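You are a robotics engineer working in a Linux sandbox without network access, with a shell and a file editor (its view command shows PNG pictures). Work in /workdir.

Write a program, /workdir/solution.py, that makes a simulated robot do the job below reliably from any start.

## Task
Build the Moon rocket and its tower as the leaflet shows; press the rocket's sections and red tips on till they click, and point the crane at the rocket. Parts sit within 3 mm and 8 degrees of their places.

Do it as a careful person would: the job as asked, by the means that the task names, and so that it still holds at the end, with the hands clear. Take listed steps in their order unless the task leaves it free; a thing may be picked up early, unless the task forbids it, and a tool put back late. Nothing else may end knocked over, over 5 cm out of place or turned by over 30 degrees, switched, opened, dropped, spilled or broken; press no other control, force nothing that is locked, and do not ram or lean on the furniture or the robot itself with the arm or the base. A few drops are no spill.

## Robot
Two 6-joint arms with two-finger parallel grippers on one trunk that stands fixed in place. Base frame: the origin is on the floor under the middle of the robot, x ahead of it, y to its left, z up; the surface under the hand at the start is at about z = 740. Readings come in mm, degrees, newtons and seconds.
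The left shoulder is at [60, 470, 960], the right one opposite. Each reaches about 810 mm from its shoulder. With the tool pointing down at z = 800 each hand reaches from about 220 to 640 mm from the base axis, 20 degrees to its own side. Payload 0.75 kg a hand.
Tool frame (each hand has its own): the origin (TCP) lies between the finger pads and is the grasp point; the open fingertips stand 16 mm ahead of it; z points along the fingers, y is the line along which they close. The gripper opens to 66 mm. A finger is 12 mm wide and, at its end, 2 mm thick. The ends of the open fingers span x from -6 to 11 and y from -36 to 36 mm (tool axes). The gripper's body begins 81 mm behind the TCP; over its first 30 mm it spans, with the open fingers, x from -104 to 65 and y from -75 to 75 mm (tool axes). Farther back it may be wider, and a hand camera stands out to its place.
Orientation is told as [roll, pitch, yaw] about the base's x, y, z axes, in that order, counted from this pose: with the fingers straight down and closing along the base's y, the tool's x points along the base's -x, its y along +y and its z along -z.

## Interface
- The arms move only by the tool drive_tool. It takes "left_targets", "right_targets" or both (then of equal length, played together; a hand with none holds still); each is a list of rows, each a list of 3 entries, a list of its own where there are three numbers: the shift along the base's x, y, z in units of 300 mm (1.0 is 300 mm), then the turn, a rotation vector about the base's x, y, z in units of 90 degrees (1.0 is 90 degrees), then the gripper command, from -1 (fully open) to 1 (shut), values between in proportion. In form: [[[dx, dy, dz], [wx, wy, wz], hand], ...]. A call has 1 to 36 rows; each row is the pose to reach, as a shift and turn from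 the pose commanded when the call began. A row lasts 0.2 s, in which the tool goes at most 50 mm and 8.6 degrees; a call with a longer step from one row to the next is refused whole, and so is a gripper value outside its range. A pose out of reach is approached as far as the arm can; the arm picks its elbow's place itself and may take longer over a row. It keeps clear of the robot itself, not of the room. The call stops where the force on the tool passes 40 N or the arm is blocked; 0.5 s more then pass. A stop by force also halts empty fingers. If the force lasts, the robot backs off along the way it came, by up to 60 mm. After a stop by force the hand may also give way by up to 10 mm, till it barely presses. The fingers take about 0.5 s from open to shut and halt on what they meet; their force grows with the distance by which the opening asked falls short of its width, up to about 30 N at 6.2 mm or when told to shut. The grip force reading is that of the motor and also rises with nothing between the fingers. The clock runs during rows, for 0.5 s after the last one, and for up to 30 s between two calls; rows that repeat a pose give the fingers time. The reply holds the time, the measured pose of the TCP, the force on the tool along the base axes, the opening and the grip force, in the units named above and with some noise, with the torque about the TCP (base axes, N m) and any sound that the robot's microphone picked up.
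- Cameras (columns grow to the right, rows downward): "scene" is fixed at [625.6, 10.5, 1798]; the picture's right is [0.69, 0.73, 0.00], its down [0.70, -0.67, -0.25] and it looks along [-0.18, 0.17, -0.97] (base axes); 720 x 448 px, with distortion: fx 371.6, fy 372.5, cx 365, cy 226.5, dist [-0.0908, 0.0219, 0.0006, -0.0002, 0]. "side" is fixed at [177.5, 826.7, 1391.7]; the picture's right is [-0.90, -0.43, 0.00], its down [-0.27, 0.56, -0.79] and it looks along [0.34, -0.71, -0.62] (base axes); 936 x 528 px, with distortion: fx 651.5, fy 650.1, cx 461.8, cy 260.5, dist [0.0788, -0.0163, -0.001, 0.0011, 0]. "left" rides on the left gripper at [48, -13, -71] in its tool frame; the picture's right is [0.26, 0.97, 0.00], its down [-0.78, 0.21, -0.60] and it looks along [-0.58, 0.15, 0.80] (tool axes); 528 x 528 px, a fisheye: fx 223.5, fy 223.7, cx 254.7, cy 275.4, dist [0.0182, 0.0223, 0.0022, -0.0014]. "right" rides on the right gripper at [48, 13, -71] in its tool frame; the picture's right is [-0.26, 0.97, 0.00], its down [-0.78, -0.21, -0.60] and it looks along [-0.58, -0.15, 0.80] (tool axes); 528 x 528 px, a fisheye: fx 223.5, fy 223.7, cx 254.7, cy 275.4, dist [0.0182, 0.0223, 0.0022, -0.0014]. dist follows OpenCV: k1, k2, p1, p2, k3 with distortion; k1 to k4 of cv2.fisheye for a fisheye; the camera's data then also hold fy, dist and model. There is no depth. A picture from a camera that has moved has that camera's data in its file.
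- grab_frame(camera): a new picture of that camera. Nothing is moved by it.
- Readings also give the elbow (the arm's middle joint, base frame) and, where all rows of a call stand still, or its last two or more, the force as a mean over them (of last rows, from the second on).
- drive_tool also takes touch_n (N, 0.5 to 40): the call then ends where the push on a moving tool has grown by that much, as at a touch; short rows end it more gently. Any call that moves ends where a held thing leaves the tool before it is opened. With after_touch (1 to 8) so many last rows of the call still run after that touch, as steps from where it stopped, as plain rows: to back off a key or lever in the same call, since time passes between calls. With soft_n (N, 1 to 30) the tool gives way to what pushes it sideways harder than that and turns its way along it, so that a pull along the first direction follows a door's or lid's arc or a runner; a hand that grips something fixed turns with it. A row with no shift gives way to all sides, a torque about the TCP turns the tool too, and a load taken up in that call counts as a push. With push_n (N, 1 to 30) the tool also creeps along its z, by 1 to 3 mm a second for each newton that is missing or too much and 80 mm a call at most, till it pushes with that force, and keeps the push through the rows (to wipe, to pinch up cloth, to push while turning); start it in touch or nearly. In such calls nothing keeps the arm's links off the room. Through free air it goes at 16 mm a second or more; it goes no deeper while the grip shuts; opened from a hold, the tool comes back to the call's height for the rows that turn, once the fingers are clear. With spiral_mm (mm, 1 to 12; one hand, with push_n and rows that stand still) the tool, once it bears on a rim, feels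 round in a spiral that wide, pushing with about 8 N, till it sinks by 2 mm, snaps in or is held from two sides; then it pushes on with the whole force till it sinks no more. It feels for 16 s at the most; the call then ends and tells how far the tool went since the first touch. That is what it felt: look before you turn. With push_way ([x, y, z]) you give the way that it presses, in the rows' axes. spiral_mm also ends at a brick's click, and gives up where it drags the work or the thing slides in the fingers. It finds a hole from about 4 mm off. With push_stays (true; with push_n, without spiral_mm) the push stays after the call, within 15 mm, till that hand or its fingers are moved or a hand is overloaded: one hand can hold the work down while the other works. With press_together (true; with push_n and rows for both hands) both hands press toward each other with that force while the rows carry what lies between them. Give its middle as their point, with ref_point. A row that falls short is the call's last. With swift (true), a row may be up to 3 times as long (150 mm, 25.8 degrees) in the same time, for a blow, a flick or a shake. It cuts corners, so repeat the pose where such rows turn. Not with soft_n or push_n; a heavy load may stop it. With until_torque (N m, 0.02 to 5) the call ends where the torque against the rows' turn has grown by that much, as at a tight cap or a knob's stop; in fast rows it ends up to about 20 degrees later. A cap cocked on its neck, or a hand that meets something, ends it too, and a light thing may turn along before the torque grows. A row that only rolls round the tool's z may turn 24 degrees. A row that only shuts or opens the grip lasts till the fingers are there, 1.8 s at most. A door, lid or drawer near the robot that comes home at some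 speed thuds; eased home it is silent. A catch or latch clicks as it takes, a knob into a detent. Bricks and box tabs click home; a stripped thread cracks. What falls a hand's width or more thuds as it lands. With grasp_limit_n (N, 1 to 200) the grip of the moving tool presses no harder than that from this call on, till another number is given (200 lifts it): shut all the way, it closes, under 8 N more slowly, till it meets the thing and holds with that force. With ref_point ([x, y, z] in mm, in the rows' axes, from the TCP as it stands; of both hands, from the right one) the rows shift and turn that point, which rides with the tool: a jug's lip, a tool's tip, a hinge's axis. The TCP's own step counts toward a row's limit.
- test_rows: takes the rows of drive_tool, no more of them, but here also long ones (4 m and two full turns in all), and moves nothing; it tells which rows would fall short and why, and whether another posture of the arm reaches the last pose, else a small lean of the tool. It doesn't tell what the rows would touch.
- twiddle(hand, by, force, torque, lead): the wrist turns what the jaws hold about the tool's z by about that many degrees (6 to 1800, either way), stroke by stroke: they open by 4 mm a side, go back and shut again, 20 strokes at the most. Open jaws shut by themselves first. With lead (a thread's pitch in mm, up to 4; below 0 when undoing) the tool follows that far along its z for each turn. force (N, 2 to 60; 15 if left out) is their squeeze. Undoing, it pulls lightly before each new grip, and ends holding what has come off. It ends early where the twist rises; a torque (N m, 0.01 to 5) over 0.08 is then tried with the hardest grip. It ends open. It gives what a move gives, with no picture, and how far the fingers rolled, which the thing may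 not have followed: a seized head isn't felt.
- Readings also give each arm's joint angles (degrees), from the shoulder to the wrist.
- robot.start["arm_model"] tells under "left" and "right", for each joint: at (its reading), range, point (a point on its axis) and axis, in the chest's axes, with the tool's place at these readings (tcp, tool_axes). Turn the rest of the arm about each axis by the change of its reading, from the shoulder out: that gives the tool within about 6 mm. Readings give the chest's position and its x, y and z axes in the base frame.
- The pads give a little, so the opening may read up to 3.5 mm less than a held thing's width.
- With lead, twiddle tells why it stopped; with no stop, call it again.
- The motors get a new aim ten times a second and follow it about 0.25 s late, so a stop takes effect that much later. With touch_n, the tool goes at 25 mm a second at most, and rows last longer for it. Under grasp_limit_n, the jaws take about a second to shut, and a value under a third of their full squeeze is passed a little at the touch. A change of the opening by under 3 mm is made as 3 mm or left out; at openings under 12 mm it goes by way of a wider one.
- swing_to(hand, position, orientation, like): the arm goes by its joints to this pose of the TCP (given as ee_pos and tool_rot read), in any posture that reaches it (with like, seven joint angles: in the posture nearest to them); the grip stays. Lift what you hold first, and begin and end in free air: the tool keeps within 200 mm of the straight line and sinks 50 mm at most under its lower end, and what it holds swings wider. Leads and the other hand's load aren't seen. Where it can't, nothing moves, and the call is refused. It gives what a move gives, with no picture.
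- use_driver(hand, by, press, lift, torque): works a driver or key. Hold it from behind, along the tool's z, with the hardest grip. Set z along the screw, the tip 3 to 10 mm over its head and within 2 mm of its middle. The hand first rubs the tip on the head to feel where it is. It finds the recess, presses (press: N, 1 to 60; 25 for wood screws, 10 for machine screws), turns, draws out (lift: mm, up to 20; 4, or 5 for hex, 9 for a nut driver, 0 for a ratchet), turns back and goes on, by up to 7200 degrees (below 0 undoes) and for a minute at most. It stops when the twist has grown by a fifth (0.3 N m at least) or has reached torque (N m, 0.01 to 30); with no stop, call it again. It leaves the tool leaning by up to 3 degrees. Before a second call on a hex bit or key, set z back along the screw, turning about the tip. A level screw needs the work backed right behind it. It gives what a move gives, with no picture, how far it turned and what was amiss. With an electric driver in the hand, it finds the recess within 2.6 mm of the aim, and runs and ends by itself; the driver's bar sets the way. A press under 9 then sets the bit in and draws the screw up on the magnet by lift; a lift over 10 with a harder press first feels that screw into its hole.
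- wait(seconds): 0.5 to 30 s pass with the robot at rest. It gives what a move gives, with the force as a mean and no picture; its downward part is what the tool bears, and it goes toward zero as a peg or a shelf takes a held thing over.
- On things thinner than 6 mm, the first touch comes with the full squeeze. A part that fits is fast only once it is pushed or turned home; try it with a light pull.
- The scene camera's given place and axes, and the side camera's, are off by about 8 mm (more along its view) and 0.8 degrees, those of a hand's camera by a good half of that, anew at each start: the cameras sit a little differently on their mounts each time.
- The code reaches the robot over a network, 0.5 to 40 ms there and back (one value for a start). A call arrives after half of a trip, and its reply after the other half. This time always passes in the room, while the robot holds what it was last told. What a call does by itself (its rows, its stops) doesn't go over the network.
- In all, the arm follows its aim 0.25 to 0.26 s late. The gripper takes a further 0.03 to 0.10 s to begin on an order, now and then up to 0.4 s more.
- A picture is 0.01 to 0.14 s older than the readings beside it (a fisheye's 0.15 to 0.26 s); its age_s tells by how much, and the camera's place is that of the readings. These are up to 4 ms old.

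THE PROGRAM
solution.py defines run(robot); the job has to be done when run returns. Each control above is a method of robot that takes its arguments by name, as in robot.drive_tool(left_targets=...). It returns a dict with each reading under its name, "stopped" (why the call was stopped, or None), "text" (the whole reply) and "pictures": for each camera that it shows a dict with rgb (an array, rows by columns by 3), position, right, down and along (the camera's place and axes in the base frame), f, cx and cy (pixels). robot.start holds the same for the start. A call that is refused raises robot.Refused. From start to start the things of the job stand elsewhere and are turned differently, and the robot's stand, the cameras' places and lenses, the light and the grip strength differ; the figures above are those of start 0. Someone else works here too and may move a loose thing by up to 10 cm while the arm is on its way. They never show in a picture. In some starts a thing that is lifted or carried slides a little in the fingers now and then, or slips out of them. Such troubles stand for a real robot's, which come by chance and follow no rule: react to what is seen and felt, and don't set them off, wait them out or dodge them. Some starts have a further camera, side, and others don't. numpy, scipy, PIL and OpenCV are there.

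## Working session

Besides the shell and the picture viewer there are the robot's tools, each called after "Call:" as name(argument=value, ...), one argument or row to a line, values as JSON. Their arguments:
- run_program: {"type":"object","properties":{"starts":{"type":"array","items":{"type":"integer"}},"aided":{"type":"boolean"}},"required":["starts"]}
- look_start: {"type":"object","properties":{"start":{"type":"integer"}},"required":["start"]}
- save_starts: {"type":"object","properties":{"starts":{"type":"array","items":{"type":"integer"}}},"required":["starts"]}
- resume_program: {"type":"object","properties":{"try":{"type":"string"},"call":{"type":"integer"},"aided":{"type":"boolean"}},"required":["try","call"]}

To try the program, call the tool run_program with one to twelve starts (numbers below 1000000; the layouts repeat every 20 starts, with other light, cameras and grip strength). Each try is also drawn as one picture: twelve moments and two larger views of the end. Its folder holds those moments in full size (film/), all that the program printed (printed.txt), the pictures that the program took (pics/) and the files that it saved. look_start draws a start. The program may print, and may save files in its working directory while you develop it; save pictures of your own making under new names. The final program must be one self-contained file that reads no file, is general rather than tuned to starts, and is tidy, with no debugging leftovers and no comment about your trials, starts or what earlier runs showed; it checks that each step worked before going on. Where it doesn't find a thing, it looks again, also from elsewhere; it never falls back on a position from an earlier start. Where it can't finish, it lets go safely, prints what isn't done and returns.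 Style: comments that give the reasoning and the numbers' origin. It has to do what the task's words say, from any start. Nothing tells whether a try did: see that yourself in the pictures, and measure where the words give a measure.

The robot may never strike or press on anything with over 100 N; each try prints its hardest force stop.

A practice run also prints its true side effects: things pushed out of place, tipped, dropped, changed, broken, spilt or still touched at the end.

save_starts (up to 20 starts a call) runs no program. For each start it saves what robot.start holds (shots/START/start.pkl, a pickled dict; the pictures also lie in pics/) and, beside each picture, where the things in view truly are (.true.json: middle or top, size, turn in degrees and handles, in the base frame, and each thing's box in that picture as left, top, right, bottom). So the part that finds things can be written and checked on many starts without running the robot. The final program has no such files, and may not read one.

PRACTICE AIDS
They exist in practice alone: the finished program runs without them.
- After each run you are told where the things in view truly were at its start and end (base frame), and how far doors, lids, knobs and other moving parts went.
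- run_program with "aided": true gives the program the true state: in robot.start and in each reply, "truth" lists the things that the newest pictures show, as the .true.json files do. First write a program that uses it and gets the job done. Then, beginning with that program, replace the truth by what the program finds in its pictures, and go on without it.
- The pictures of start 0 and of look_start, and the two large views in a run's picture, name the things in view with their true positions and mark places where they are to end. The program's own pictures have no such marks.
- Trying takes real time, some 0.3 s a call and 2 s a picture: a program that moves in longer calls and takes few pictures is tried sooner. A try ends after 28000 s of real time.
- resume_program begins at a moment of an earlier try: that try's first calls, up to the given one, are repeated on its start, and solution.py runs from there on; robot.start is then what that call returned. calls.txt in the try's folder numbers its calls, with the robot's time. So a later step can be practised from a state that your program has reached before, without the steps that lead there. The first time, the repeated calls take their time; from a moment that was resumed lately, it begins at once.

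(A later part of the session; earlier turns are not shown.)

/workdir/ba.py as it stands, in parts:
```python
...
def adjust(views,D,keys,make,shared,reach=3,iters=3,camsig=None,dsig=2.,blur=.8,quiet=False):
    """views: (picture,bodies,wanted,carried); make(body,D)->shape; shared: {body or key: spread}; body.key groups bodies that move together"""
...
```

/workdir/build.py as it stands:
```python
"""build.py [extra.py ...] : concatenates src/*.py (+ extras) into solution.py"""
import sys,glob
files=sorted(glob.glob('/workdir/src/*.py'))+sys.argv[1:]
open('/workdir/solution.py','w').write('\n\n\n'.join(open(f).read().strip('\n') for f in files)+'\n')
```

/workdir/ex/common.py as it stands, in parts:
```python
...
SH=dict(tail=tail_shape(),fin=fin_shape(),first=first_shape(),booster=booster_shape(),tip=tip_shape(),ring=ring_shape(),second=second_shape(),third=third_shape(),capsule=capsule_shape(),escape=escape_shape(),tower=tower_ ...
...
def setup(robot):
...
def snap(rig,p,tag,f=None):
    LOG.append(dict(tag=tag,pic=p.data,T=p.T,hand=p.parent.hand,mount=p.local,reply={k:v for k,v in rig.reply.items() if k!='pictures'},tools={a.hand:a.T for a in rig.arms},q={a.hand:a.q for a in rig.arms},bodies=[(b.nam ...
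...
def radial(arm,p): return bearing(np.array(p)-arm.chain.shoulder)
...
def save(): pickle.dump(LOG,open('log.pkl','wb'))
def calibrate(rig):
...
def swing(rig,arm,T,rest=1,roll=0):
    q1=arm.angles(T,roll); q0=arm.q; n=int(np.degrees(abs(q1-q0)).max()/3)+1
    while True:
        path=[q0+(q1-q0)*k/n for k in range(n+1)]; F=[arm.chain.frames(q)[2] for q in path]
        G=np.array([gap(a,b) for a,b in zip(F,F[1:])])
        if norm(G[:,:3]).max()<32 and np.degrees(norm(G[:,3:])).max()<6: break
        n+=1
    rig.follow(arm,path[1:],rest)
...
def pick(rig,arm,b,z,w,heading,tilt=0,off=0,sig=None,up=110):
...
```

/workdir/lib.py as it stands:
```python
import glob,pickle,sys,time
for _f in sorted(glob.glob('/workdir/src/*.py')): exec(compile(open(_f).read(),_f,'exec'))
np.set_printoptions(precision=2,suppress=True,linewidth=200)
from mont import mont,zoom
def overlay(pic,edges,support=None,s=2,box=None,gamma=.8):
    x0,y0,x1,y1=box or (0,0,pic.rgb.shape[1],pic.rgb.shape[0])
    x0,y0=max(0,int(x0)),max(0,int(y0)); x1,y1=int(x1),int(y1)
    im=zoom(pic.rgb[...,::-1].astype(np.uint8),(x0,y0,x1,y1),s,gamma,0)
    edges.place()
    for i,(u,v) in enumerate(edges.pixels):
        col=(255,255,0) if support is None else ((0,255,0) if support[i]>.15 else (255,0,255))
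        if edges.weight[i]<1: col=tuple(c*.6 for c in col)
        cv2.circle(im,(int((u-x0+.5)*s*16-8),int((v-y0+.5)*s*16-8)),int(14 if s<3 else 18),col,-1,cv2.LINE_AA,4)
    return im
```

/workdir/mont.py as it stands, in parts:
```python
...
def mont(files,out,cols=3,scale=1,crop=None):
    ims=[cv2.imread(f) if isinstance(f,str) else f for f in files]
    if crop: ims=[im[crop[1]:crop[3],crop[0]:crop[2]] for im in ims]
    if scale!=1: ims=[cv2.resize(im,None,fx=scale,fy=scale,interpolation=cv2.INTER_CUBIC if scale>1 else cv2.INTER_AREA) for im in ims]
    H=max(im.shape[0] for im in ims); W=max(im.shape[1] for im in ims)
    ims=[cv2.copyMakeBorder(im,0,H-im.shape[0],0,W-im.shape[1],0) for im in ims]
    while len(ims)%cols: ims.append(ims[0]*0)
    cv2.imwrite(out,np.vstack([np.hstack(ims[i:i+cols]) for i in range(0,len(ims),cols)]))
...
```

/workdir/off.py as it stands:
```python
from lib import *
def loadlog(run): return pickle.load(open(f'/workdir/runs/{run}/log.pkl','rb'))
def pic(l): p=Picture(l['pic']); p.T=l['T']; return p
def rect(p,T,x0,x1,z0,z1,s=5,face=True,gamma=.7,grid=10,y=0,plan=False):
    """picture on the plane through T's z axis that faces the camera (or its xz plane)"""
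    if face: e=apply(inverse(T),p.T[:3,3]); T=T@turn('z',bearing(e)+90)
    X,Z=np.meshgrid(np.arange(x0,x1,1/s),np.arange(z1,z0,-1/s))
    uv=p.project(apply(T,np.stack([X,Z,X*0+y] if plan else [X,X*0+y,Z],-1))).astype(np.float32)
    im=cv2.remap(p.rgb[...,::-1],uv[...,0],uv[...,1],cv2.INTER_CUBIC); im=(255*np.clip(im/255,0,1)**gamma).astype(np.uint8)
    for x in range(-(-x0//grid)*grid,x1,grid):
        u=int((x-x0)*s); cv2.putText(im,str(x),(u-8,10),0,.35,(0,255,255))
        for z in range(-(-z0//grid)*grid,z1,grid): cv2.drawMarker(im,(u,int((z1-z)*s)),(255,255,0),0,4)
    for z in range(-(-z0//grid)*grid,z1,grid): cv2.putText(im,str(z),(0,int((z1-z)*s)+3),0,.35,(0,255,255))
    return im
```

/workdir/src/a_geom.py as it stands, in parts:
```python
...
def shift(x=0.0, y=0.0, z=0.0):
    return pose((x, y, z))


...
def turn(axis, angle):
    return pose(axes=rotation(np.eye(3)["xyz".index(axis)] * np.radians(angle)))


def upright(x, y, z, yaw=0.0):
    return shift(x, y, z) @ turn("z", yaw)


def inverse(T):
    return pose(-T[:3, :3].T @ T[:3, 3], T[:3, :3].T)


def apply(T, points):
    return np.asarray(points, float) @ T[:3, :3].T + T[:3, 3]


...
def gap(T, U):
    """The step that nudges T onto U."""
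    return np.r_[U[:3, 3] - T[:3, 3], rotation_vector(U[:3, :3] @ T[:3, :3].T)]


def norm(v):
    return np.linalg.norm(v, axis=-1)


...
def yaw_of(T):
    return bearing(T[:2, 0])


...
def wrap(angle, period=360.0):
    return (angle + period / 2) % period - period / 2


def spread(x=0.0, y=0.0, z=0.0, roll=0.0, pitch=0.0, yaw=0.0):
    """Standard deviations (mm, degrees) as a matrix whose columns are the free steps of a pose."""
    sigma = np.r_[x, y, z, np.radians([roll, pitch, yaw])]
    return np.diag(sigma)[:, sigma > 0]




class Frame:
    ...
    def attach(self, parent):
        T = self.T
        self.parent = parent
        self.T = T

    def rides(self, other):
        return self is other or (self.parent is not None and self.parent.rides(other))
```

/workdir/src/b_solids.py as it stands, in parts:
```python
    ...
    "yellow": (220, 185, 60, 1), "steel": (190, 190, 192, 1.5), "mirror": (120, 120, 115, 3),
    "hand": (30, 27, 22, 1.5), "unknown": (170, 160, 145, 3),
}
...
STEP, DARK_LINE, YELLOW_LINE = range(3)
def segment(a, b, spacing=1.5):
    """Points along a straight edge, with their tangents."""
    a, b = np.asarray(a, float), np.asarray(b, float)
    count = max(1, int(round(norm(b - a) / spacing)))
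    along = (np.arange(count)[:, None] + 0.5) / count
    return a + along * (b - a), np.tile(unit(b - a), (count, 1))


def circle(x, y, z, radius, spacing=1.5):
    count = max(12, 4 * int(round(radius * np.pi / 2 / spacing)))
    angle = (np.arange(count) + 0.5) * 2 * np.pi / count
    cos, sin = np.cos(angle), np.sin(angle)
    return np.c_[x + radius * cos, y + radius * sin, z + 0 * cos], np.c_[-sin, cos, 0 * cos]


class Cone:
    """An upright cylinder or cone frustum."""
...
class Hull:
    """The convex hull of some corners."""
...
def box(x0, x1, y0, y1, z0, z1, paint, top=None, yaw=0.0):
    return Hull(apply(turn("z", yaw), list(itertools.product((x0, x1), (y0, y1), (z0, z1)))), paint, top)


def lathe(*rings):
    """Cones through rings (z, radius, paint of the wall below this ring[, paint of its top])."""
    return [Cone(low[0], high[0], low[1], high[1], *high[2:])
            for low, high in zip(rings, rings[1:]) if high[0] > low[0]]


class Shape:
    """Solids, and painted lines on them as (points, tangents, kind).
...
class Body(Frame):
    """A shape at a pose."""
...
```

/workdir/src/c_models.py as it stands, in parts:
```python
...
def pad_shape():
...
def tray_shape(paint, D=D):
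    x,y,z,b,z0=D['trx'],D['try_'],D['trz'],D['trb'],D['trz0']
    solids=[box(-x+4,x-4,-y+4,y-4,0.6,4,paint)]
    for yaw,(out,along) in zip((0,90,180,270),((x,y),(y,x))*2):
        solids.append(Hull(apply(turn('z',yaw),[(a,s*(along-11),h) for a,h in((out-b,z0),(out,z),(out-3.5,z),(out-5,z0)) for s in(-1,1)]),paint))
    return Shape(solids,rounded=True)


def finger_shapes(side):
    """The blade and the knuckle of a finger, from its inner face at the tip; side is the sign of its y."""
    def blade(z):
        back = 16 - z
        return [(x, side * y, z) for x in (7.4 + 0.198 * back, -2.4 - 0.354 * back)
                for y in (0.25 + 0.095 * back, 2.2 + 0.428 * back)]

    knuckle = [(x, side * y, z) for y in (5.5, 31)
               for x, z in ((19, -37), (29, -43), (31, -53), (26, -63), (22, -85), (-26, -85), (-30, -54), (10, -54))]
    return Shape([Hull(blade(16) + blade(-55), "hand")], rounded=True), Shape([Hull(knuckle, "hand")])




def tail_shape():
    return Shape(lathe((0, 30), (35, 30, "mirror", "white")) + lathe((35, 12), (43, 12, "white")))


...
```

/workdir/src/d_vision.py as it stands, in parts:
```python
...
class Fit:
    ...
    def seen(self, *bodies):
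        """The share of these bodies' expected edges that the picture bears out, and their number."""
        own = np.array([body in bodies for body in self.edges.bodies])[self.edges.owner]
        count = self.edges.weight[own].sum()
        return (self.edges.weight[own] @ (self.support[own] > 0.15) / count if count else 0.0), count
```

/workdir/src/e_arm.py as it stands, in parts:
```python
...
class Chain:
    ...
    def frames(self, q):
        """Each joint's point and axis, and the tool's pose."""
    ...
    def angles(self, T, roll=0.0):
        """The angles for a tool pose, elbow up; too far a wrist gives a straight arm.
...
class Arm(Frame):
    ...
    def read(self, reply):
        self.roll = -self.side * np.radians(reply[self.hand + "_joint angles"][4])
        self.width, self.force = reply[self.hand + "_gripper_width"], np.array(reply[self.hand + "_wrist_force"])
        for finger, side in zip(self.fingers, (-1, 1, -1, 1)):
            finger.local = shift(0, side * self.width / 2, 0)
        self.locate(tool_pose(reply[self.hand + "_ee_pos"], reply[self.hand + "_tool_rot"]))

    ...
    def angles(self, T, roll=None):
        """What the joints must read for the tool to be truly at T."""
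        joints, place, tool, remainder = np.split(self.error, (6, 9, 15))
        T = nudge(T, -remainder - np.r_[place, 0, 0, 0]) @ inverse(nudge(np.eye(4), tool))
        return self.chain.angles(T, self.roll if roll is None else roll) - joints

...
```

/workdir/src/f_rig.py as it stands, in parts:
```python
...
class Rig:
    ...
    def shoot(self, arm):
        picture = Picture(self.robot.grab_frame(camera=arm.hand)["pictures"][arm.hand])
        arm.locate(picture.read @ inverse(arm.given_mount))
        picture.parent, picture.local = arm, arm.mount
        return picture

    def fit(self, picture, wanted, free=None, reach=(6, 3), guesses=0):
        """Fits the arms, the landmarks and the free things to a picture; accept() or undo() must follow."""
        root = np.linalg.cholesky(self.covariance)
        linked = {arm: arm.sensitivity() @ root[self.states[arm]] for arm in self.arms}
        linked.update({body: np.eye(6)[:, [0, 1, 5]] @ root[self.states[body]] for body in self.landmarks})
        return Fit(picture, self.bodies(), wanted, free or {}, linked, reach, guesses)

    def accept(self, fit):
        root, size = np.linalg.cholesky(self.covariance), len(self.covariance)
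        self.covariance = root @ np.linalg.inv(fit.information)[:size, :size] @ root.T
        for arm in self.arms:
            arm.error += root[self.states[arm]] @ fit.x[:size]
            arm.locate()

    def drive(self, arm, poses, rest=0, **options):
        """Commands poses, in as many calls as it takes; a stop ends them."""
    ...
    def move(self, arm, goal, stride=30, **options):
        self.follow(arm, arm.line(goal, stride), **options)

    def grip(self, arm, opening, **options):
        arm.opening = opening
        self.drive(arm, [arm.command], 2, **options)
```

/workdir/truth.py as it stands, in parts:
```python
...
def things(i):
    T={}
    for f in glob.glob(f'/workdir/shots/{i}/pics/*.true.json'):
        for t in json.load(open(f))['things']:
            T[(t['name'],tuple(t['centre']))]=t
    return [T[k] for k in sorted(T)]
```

View /workdir/v/a.png

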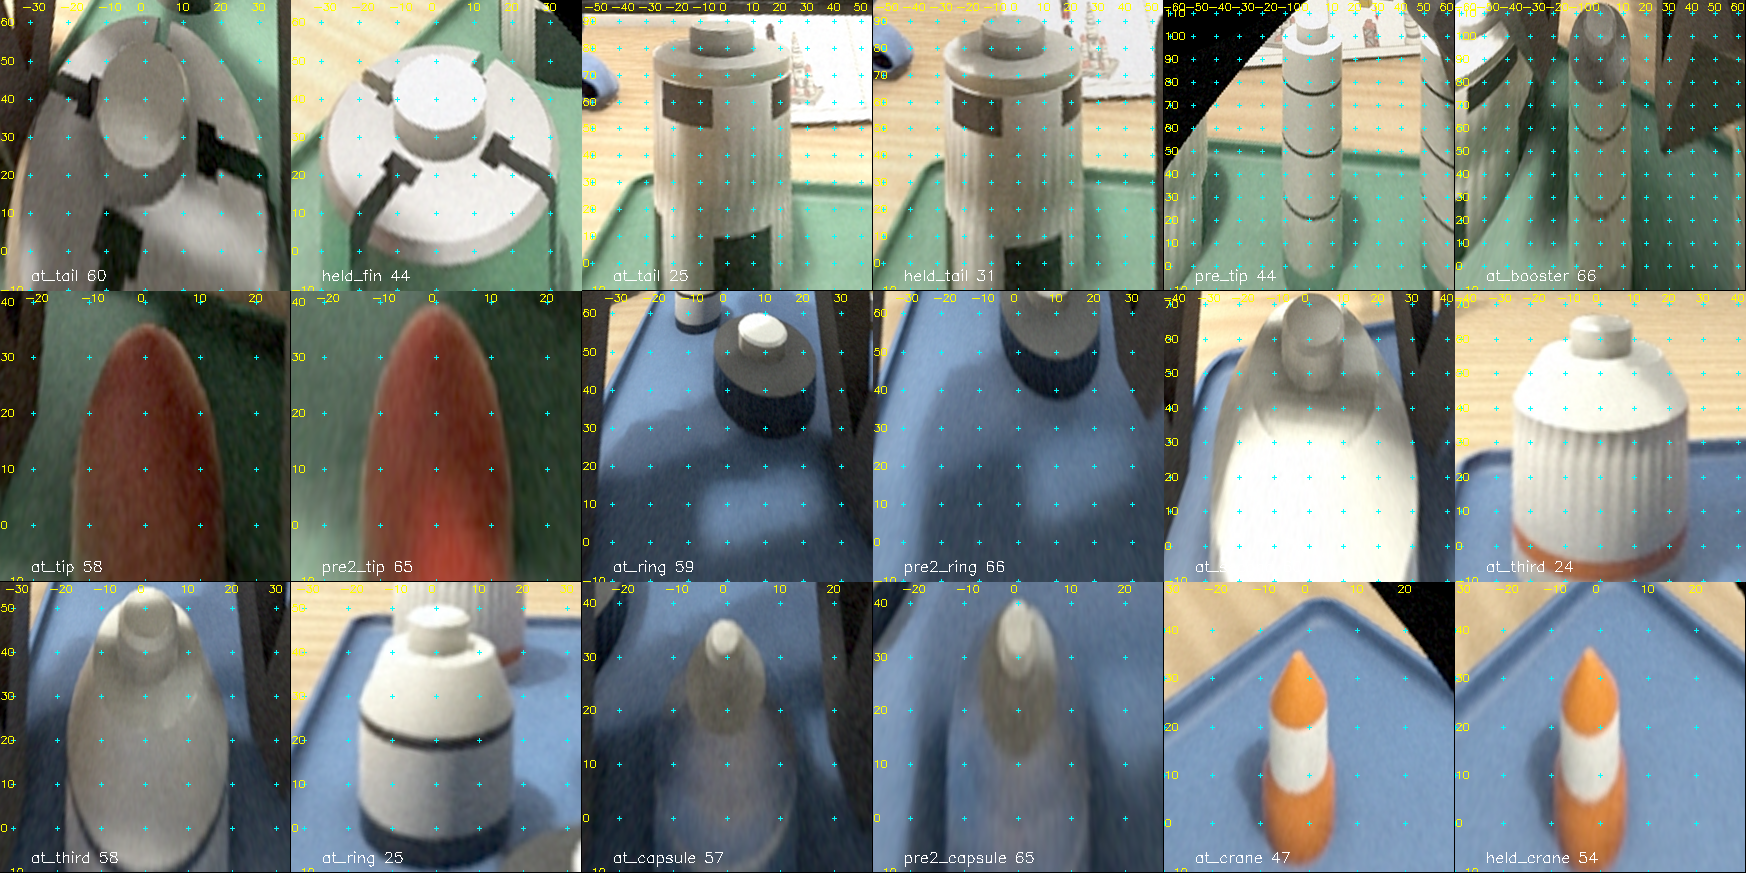

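```bash
cd /workdir; cat > shapes_d.py <<'E'
from off import *
P=dict(
tail=dict(r=30,h=35,pr=12,ph=43,neck=2.3,head=4.5,t0=14.5,t1=18.5,c=1.5),
fin=dict(x0=-27,x1=-23.2,x2=3,x3=27,h=33,h2=17,t=2,w=4),
first=dict(r=24.5,b=75,h=81,pr=12,ph=89),
booster=dict(r=13,f=8,l1=30,l2=56,l3=82,h=100,pr=6,ph=106),
tip=dict(r0=13,r1=12.8,r2=12,r3=10,r4=7,r5=3.6,h=31),
ring=dict(r=24.5,h=17,pr=12,ph=25),
second=dict(r=24.5,b0=6,b1=10,s=42,h=57,tr=17,pr=8,ph=65),
third=dict(r=17,b0=5,b1=24,b2=26,s=28,h=40,tr=12,pr=6,ph=47),
capsule=dict(r=12.5,s=14,h=28,tr=7,pr=3.5,ph=34),
escape=dict(r=7,b=11,wr=5.5,w=24,h=35,tr=1),
tower=dict(w=13,b=14,t=96,h=100,pw=7,ph=112,post=2.5,core=9),
crane=dict(w=13,h=30,c0=-29,cw=8.5,cz0=15,cz1=29,j=80,jw=3.5,jz0=21.5,jz1=30),
)
D2={k+'.'+n:float(v) for k in P for n,v in P[k].items()}
class NS:
    def __init__(s,D,k): s.__dict__.update({n.split('.')[1]:v for n,v in D.items() if n.startswith(k+'.')})
def peg(z0,z1,r,c=.8,paint='white'): return lathe((z0,r),(z1-c,r,paint),(z1,r-c,paint))
def make(k,D):
    if k not in P: return None
    d=NS(D,k)
    if k=='tail':
        S=lathe((0,d.r),(d.h-d.c,d.r,'mirror'),(d.h,d.r-d.c,'mirror','white'))+peg(d.h,d.ph,d.pr)
        for y in(0,90,180,270): S+=[box(d.t0,d.t1,-d.head,d.head,d.h-1,d.h+.02,'slot',yaw=y),Hull(apply(turn('z',y),[(x,s*d.neck,z) for s in(-1,1) for x,z in((d.t1,0),(d.r+.02,0),(d.r+.02,d.h-d.c),(d.r-d.c,d.h+.02),(d.t1,d.h+.02))]),'slot')]
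        return Shape(S)
    if k=='fin': return Shape([Hull([(x,y,z) for y in(-d.t,d.t) for x,z in((d.x1,0),(d.x3,0),(d.x3,d.h2),(d.x2,d.h),(d.x1,d.h))],'red'),box(d.x0,d.x1,-d.w,d.w,0,d.h,'red')])
    if k=='first': return Shape(lathe((0,d.r),(d.b,d.r,'white'),(d.h,d.r,'mirror','white'))+peg(d.h,d.ph,d.pr))
    if k=='booster': return Shape(lathe((0,d.r),(d.f,d.r,'mirror'),(d.h,d.r,'white'))+peg(d.h,d.ph,d.pr),[(*circle(0,0,z,d.r),DARK_LINE) for z in(d.l1,d.l2,d.l3)])
    if k=='tip': return Shape(lathe((0,d.r0),(7,d.r1,'red'),(13,d.r2,'red'),(19,d.r3,'red'),(24.5,d.r4,'red'),(28.5,d.r5,'red'),(max(d.h,28.7),.7,'red')),rounded=True)
    if k=='ring': return Shape(lathe((0,d.r),(d.h,d.r,'black','slate'))+peg(d.h,d.ph,d.pr))
    if k=='second': return Shape(lathe((0,d.r),(d.b0,d.r,'white'),(d.b1,d.r,'orange'),(d.s,d.r,'white'),(d.h,d.tr,'white'))+peg(d.h,d.ph,d.pr))
    if k=='third': return Shape(lathe((0,d.r),(d.b0,d.r,'black'),(d.s,d.r,'white'),(d.h,d.tr,'white'))+peg(d.h,d.ph,d.pr),[(*circle(0,0,d.b1,d.r),DARK_LINE)])
    if k=='capsule': return Shape(lathe((0,d.r),(d.s,d.r,'mirror'),(d.h,d.tr,'mirror','steel'))+peg(d.h,d.ph,d.pr,.5))
    if k=='escape': return Shape(lathe((0,d.r),(d.b,d.r,'orange'))+lathe((d.b,d.wr),(d.w,d.wr,'white'),(d.h,d.tr,'orange')))
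    if k=='tower':
        w=d.w; return Shape([box(-w,w,-w,w,0,d.b,'red'),box(-w,w,-w,w,d.b,d.t,'lattice'),box(-w,w,-w,w,d.t,d.h,'red'),Hull([(a*r,b*r,z) for a in(-1,1) for b in(-1,1) for r,z in((d.pw,d.h),(d.pw,d.ph-1),(d.pw-1,d.ph))],'red')])
    if k=='crane': return Shape([box(-d.w,d.w,-d.w,d.w,0,d.h,'yellow'),box(d.c0,-d.w,-d.cw,d.cw,d.cz0,d.cz1,'grey'),box(d.w,d.j,-d.jw,d.jw,d.jz0,d.jz1,'yellow')])
E
sed -i 's/"hand": (30, 27, 22, 1.5), /"hand": (30, 27, 22, 1.5), "slot": (60, 65, 60, 2), "lattice": (110, 45, 40, 2),\n    /' src/b_solids.py
cat > t.py <<'E'
from shapes_d import *
import ba
from ba import adjust
L=loadlog('008_start2')
def fingers(tool,w): return [Body('f',s,tool@shift(0,sd*w/2,0)) for k in(0,1) for sd in(-1,1) for s in [finger_shapes(sd)[k]]]
FS=dict(pad=pad_shape(),green=tray_shape('green'),blue=tray_shape('blue'))
views=[];shared={};cur={};state={}
last=L[-1]['bodies']
for i,l in enumerate(L):
    B=[]
    for j,(n,T,held) in enumerate(l['bodies']):
        if n=='ring' and i>=[x['tag'] for x in L].index('pre2_ring'): T=upright(339,-177,744); held=None; key='moved'
        else:
            if held and state.get(j,0)%2==0 or not held and state.get(j,0)%2==1: state[j]=state.get(j,0)+1
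            key=state.get(j,0)
        if held: key=('held',i)
        if (j,key) not in cur:
            if key==0:
                T=[x for x in L if not x['bodies'][j][2] and j<len(x['bodies']) and (x['tag']=='at_'+n or x is L[-1] and state.get(j,0)==0)][0]['bodies'][j][1] if 0 else T
            cur[j,key]=Body(n,FS.get(n) or make(n,D2),T); cur[j,key].held=held
        b=cur[j,key]
        if key==0 and l['tag'].startswith('pre'): b.T=T
        B.append(b)
    if not l['tag'].startswith(('cal','pre','at_','held')): continue
    p=pic(l); p.tag=l['tag']; fg=fingers(l['tools'][l['hand']],l['reply'][l['hand']+'_gripper_width'])
    W=[b for b in B if not b.held]
    views.append((p,B+fg,W,fg+[b for b in B if b.held]))
    for b in W:
        if b.name!='pad': shared[b]=spread(2,2,0,0,0,1 if b.name in('green','blue','tail','fin','tower','crane') else 0)
D=dict(D2); keys=[k for k in D if k not in('third.b2','tower.post','tower.core')]
mk=lambda b,D: make(b.name,D)
t=time.time()
adjust(views,D,[],mk,shared,reach=8,iters=2,quiet=True,camsig=spread(1,1,1,.3,.3,.3))
adjust(views,D,keys,mk,shared,reach=5,iters=2,quiet=True,dsig=1,camsig=spread(1,1,1,.3,.3,.3))
adjust(views,D,keys,mk,shared,reach=3,iters=2,dsig=1,camsig=spread(1,1,1,.3,.3,.3)); print(time.time()-t)
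pickle.dump(D,open('D.pkl','wb'))
mont([overlay(v[0],v[0].edges,v[0].support,2,(140,110,400,370))[::-1,::-1] for v in views if v[0].tag in('at_tail','pre2_fin','pre2_booster','at_tip','at_ring','at_third','at_capsule','pre2_tower','pre2_crane')],'v/a.png',3)
E
export OMP_NUM_THREADS=1; python t.py
```

```text
rms 0.43 tail.r=30.13(0.02) tail.h=34.26(0.05) tail.pr=12.09(0.02) tail.ph=43.13(0.06) tail.neck=2.33(0.01) tail.head=4.26(0.02) tail.t0=13.83(0.02) tail.t1=18.43(0.02) tail.c=2.00(0.02) fin.x0=-27.63(0.44) fin.x1=-23.71(0.44) fin.x2=4.63(0.44) fin.x3=26.53(0.44) fin.h=33.28(0.05) fin.h2=16.93(0.09) fin.t=1.90(0.01) fin.w=3.86(0.02) first.r=25.27(0.03) first.b=75.70(0.06) first.h=80.59(0.06) first.pr=11.83(0.03) first.ph=89.36(0.07) booster.r=13.00(0.01) booster.f=12.71(0.06) booster.l1=35.66(0.06) booster.l2=59.80(0.05) booster.l3=83.97(0.05) booster.h=99.27(0.05) booster.pr=6.95(0.02) booster.ph=107.10(0.05) tip.r0=12.72(0.04) tip.r1=13.02(0.03) tip.r2=12.54(0.03) tip.r3=11.11(0.03) tip.r4=9.10(0.04) tip.r5=6.74(0.06) tip.h=33.98(0.15) ring.r=25.09(0.02) ring.h=16.21(0.05) ring.pr=12.14(0.02) ring.ph=25.25(0.05) second.r=25.15(0.02) second.b0=8.58(0.05) second.b1=13.28(0.05) second.s=44.55(0.04) second.h=56.77(0.04) second.tr=17.69(0.04) second.pr=8.95(0.02) second.ph=65.49(0.04) third.r=17.49(0.02) third.b0=6.99(0.06) third.b1=25.90(0.06) third.s=28.17(0.10) third.h=39.76(0.05) third.tr=12.65(0.03) third.pr=7.04(0.02) third.ph=47.58(0.05) capsule.r=12.54(0.02) capsule.s=17.65(0.07) capsule.h=27.39(0.05) capsule.tr=7.36(0.02) capsule.pr=3.69(0.02) capsule.ph=33.85(0.05) escape.r=7.41(0.02) escape.b=11.23(0.09) escape.wr=5.82(0.02) escape.w=23.89(0.06) escape.h=32.54(0.12) escape.tr=1.25(0.07) tower.w=13.27(0.01) tower.b=18.97(0.04) tower.t=97.35(0.03) tower.h=100.25(0.03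) tower.pw=6.83(0.01) tower.ph=112.02(0.04) crane.w=12.95(0.01) crane.h=29.72(0.04) crane.c0=-29.89(0.03) crane.cw=8.79(0.02) crane.cz0=14.40(0.07) crane.cz1=28.47(0.04) crane.j=79.22(0.06) crane.jw=4.22(0.02) crane.jz0=20.37(0.08) crane.jz1=28.97(0.05)
81.56718015670776
```

View /workdir/v/a.png

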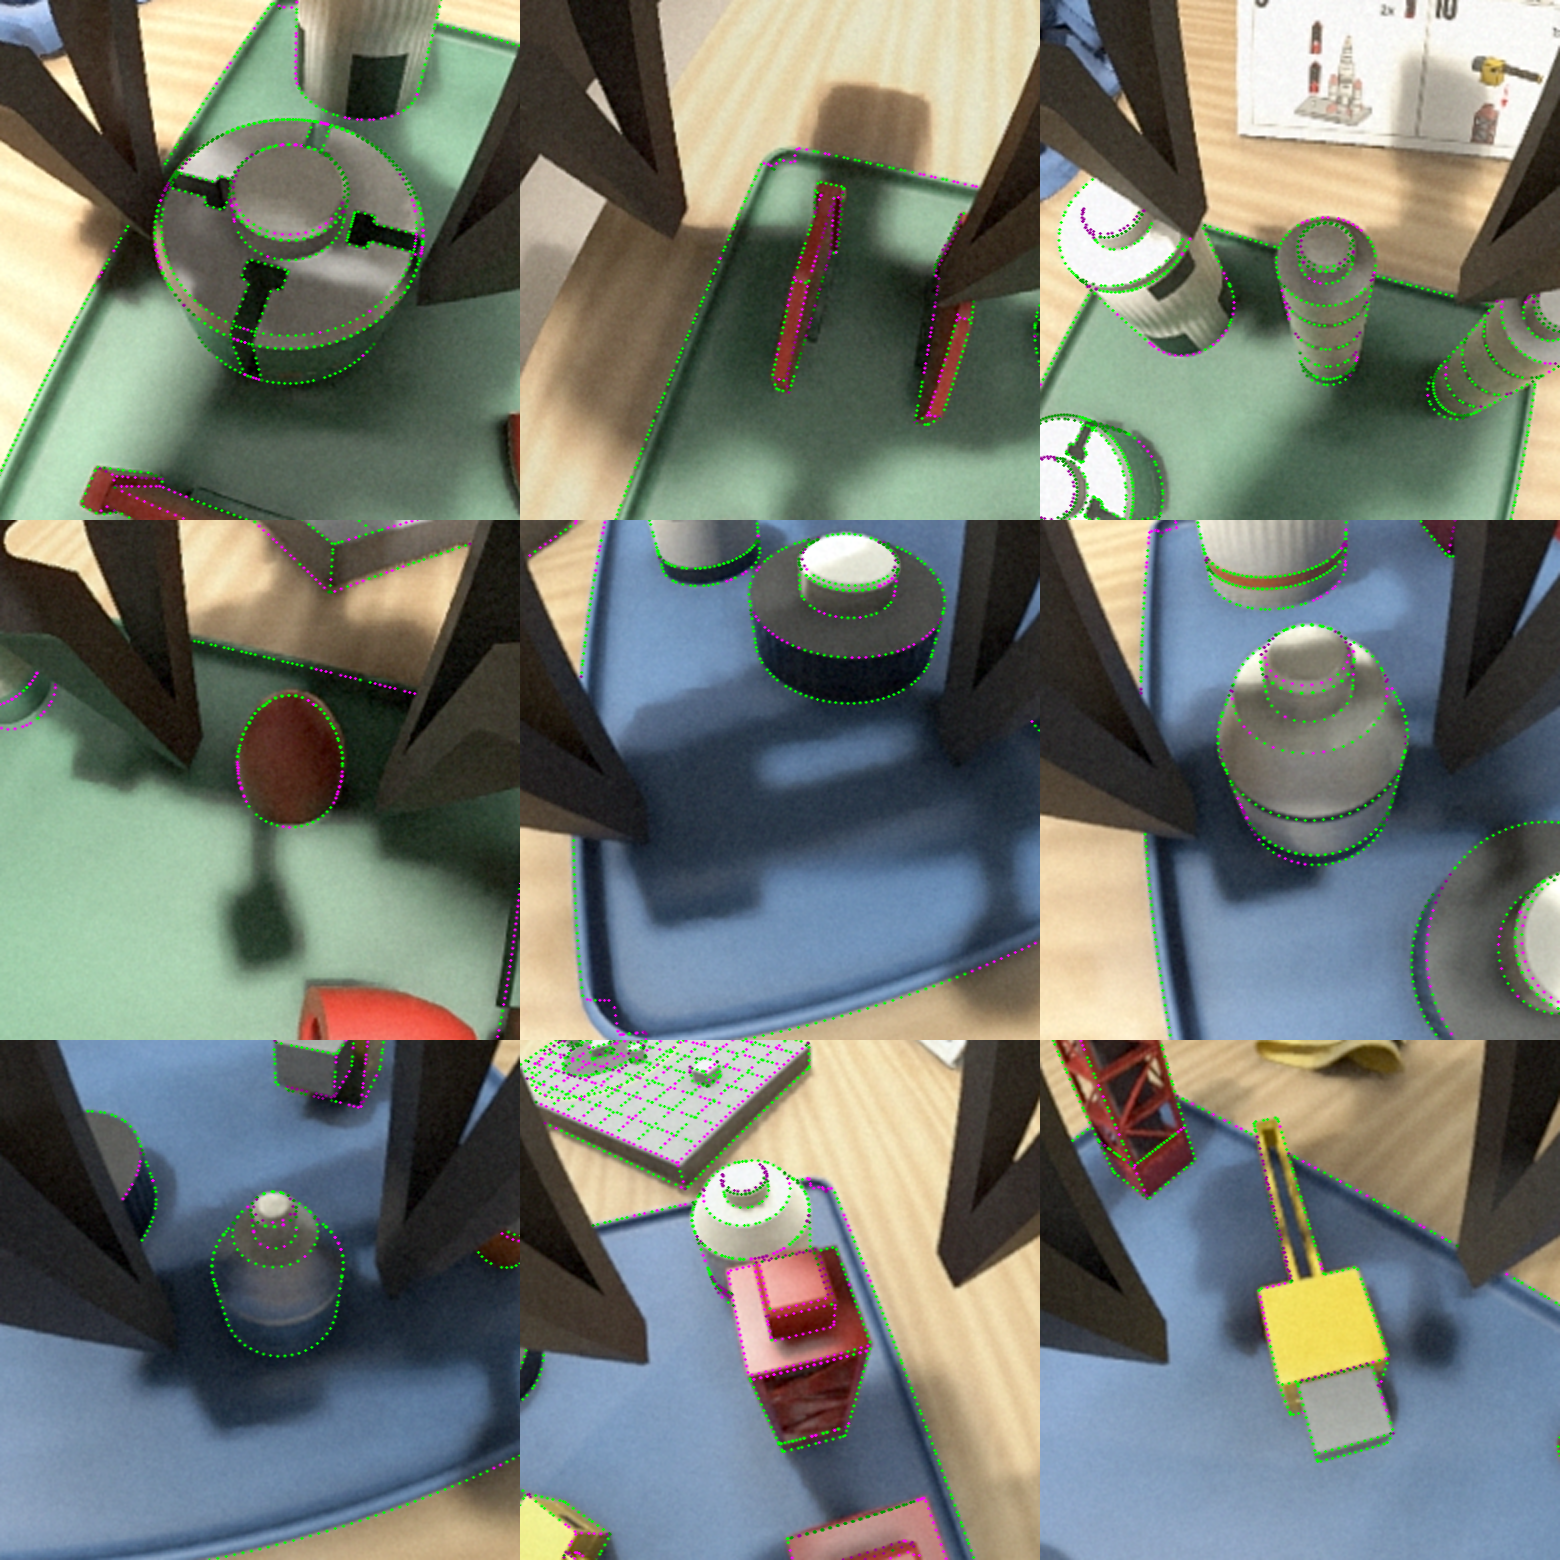

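```bash
cd /workdir; python - <<'E'
s=open('src/c_models.py').read()
a=s.index('def finger_shapes'); b=s.index('def tail_shape')
fing=s[a:b].rstrip()
new='''# ------------------------------------------------------------------ the kit
# Dimensions are measured from pictures of the kit. A part's origin is the middle of its foot.

TABLE_Z, TRAY_FLOOR, PAD_TOP = 740.0, 4.0, 24.0
ROCKET_X, TOWER_X, BOOSTER_OFFSET = 40.0, -75.0, 44.5  # along the pad's length
FIN_RADIUS = 41.2  # from the rocket's axis to the middle of a fin whose rail is in its slot


def round_peg(z0, z1, radius, bevel=0.8):
    return lathe((z0, radius), (z1 - bevel, radius, "white"), (z1, radius - bevel, "white"))


def square_peg(z0, z1, half, paint, place=np.eye(4)):
    rings = (half, z0), (half, z1 - 1), (half - 1, z1)
    return Hull(apply(place, [(a * r, b * r, z) for a in (-1, 1) for b in (-1, 1) for r, z in rings]), paint)


def pad_shape():
    z = PAD_TOP
    solids = [box(-114, 114, -74.3, 74.3, 2, z, "slate", "grey"), Cone(z, z + 0.02, 36.7, 36.7, "slate", x=ROCKET_X),
              Hull(apply(upright(ROCKET_X, 0, z, 45), box(-9.1, 9.1, -9.1, 9.1, 0, 9.9, "white").corners), "white"),
              box(TOWER_X - 7, TOWER_X + 7, -7, 7, z, z + 11.9, "white")]
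    solids += [Cone(z, z + 11.9, 5.9, 5.9, "white", x=ROCKET_X + side * BOOSTER_OFFSET) for side in (-1, 1)]
    lines = [(*circle(ROCKET_X, 0, z, 65.8), YELLOW_LINE)]
    lines += [(*segment((k * 230 / 12, -71, z), (k * 230 / 12, 71, z), 4), DARK_LINE) for k in range(-5, 6)]
    lines += [(*segment((-111, k * 150 / 8, z), (111, k * 150 / 8, z), 4), DARK_LINE) for k in range(-3, 4)]
    return Shape(solids, lines)


def tray_shape(paint):
    solids = [box(-137, 137, -107, 107, 0.6, TRAY_FLOOR, paint)]
    for yaw, (out, along) in zip((0, 90, 180, 270), ((141, 111), (111, 141)) * 2):
        rim = (out - 2, 0.5), (out, 8.8), (out - 3.5, 8.8), (out - 5, 0.5)
        solids.append(Hull(apply(turn("z", yaw), [(x, side * (along - 11), z) for x, z in rim for side in (-1, 1)]), paint))
    return Shape(solids, rounded=True)


def tail_shape():
    """The four T-slots are drawn as dark inlays."""
    solids = lathe((0, 30.1), (32.2, 30.1, "mirror"), (34.2, 28.1, "mirror", "white")) + round_peg(34.2, 43.1, 12.1)
    neck = [(x, y, z) for y in (-2.33, 2.33) for x, z in ((18.4, 0), (30.12, 0), (30.12, 32.2), (28.1, 34.22), (18.4, 34.22))]
    for yaw in (0, 90, 180, 270):
        solids += [box(13.8, 18.4, -4.3, 4.3, 33, 34.22, "slot", yaw=yaw), Hull(apply(turn("z", yaw), neck), "slot")]
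    return Shape(solids)


def fin_shape():
    plate = [(x, y, z) for y in (-1.9, 1.9) for x, z in ((-23.1, 0), (27.1, 0), (27.1, 16.9), (5.2, 33.2), (-23.1, 33.2))]
    return Shape([Hull(plate, "red"), box(-27.1, -23.1, -3.9, 3.9, 0, 33.2, "red")])


def tower_shape():
    return Shape([box(-13.2, 13.2, -13.2, 13.2, z0, z1, paint)
                  for z0, z1, paint in ((0, 14, "red"), (14, 97.3, "lattice"), (97.3, 100.2, "red"))]
                 + [square_peg(100.2, 112, 6.9, "red")])


def crane_shape():
    return Shape([box(-13, 13, -13, 13, 0, 29.8, "yellow"), box(-29.9, -13, -8.8, 8.8, 14.4, 28.5, "grey"),
                  box(13, 79.3, -4.2, 4.2, 20.4, 29, "yellow")])


'''+fing+'''


SHAPES = {
    "tail": tail_shape(),
    "fin": fin_shape(),
    "first": Shape(lathe((0, 25.1), (75.7, 25.1, "white"), (80.4, 25.1, "mirror", "white")) + round_peg(80.4, 89.3, 11.9)),
    "booster": Shape(lathe((0, 13), (12.6, 13, "mirror"), (99.1, 13, "white")) + round_peg(99.1, 106.9, 7),
                     [(*circle(0, 0, z, 13), DARK_LINE) for z in (35.6, 59.7, 83.8)]),
    "tip": Shape(lathe((0, 13), *((z, r, "red") for z, r in ((7, 13), (13, 12.5), (19, 11.1), (24.5, 9.1), (28.5, 6.7),
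                                                              (32, 4), (34.5, 1)))), rounded=True),
    "ring": Shape(lathe((0, 25.1), (16.2, 25.1, "black", "slate")) + round_peg(16.2, 25.2, 12.1)),
    "second": Shape(lathe((0, 25.1), (8.6, 25.1, "white"), (13.2, 25.1, "orange"), (44.4, 25.1, "white"), (56.6, 17.6, "white"))
                    + round_peg(56.6, 65.4, 9)),
    "third": Shape(lathe((0, 17.5), (7, 17.5, "black"), (28.1, 17.5, "white"), (39.6, 12.6, "white")) + round_peg(39.6, 47.4, 7),
                   [(*circle(0, 0, 25.9, 17.5), DARK_LINE)]),
    "capsule": Shape(lathe((0, 12.5), (17.6, 12.5, "mirror"), (27.3, 7.4, "mirror", "steel")) + round_peg(27.3, 33.9, 3.7, 0.5)),
    "escape": Shape(lathe((0, 7.4), (11.2, 7.4, "orange")) + lathe((11.2, 5.8), (23.9, 5.8, "white"), (32.5, 1.2, "orange"))),
    "tower": tower_shape(),
    "crane": crane_shape(),
}
'''
open('src/c_models.py','w').write(new)
s=open('ex/common.py').read()
import re
s=re.sub(r'SH=dict\(.*\n','SH=SHAPES\n',s)
s+='''
def extra(rig): return [l for l in rig.reply['text'].split('\\n') if l and not l.startswith(('left_','right_','time','chest','left joints allow','right joints allow'))]
def perr(b,goal): d=gap(goal,b.T); R=goal[:3,:3].T; return np.r_[R@d[:3],np.degrees(R@d[3:])]
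def resync(arm):
    arm.lead=-arm.SAG; arm.command=arm.chain.frames(arm.q+arm.lead+arm.slack)[2]
def lookheld(rig,arm,b,tag,sig=None,say=True):
    p=rig.shoot(arm); T0=arm.T; B0=b.local
    f=rig.fit(p,rig.landmarks+[x for x in rig.things if x.rides(rig.pad) and x is not rig.pad]+[b],{b:spread(.4,.4,.4,.7,.7,.7) if sig is None else sig},(8,3),300); rig.accept(f)
    d=gap(T0,arm.T); e=gap(B0,b.local)
    if say: print('  look',tag,'pad %.2f %d'%f.seen(rig.pad),'part %.2f %d'%f.seen(b),'arm',d[:3],np.degrees(d[3:]),'inhand',e[:3],np.degrees(e[3:]))
    snap(rig,p,tag); return f
'''
open('ex/common.py','w').write(s)
E
cat > ex/ins.py <<'E'
def insert(rig,arm,b,goal_local,entry,w,depth=0,force=15,up=130):
    goal=lambda h=0: shift(0,0,h)@rig.pad.T@goal_local
    tool=lambda h: goal(h)@inverse(b.local)
    st=lambda s: print(' ',s,b.name,perr(b,goal()),'F',arm.force,'w',arm.width,rig.reply['stopped'],extra(rig))
    swing(rig,arm,tool(up)); rig.move(arm,tool(entry+30),rest=2); lookheld(rig,arm,b,'hover_'+b.name,spread(1,1,1,1.5,1.5,1.5))
    rig.move(arm,tool(entry+4),stride=6,rest=2); lookheld(rig,arm,b,'near_'+b.name); st('near')
    for i in range(4):
        e=perr(b,goal(entry+3))
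        if norm(e[:2])<.6 and abs(e[2])<2.5: break
        rig.move(arm,tool(entry+3),rest=2); st('fix')
    lookheld(rig,arm,b,'near2_'+b.name); st('near2')
    lead=arm.lead
    rig.move(arm,tool(entry-6),stride=1.5,rest=2); st('down'); lookheld(rig,arm,b,'down_'+b.name); st('down')
    for k in range(2):
        if k==0 and b.name=='fin' and perr(b,goal())[2]<entry-2.5:
            arm.lead=lead; rig.move(arm,tool(depth),stride=2,rest=2); st('slide'); break
        kw=dict(spiral_mm=4) if perr(b,goal())[2]>entry-2.5 else {}
        t=rig.reply['time']
        rig.drive(arm,[arm.command],8,push_n=force,push_way=[0,0,-1],**kw); st('push %s %.1fs'%(kw,rig.reply['time']-t)); lookheld(rig,arm,b,'push_'+b.name,spread(1,1,1,2,2,2)); st('push')
        if perr(b,goal())[2]<depth+1: break
    rig.grip(arm,min(66,w+12)); st('open')
    b.attach(rig.pad); b.local=goal_local; arm.held=None
    T=arm.T; rig.drive(arm,[shift(0,0,z)@arm.command for z in(4,8,14,20,30,40)],1); print('  rise',gap(T,arm.T)[:3],'lead',np.degrees(arm.chain.angles(arm.command)-arm.q)); resync(arm)
    rig.move(arm,shift(0,0,15)@arm.T,rest=2); lookheld(rig,arm,b,'after_'+b.name,spread(1,1,4,1,1,1)); print('  RESULT',b.name,perr(b,goal())); b.local=goal_local
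    rig.move(arm,shift(0,0,up-40)@arm.T)
def run(robot):
    rig=setup(robot); calibrate(rig); L,R=rig.arms; P=rig.parts; pad=rig.pad
    for k,src,d in(('tip',min(P['booster'],key=lambda b:b.T[1,3]),(0,-92)),('escape',P['capsule'][0],(65,0))):
        b=Body(k,SH[k],src.T@shift(*d)); P[k]=[b]; rig.things.append(b)
    def best(b,arm,x,z,period,yaw0,y=0):
        base=upright(x,y,z,yaw0); h=radial(arm,apply(pad.T,(x,y,0)))
        opts=[base@turn('z',a) for a in np.arange(0,360,period)]
        return min(opts,key=lambda g:abs(wrap(yaw_of(pad.T@g@inverse(b.local))+180-h)))
    try:
        b=P['tail'][0]; pick(rig,L,b,30,60,lambda b:wrap(yaw_of(b.T)+45,90)); insert(rig,L,b,best(b,L,40,24,90,45),10,60)
        for k,b in enumerate(sorted(P['fin'],key=lambda b:-b.T[0,3])):
            g=upright(40,0,24,45+90*k)@shift(FIN_RADIUS); h=radial(L,apply(pad.T,g[:3,3])); flip=abs(wrap(yaw_of(pad.T@g)-h))>90
            pick(rig,L,b,31,4,lambda b:yaw_of(b.T)+180*flip,off=2+2.5*(-1 if flip else 1)*0); insert(rig,L,b,g,34.2,4,force=8)
        b=P['first'][0]; pick(rig,L,b,72,50,0); insert(rig,L,b,best(b,L,40,58.2,5,0),9,50,force=25)
        for k,b in enumerate(P['booster']):
            pick(rig,L,b,95,26,0); g=upright(40+(44.5,-44.5)[k],0,24)
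            g=min([g@turn('z',a) for a in range(0,360,1)],key=lambda g:abs(wrap(yaw_of(g@inverse(b.local)),180))+.1*abs(wrap(yaw_of(pad.T@g@inverse(b.local))+180-radial(L,pad.T[:3,3]))))
            insert(rig,L,b,g,12,26,force=15,up=160)
    finally: save()
E
python build.py ex/common.py ex/ins.py; python -c "import solution"
```

```text
(no output)
```

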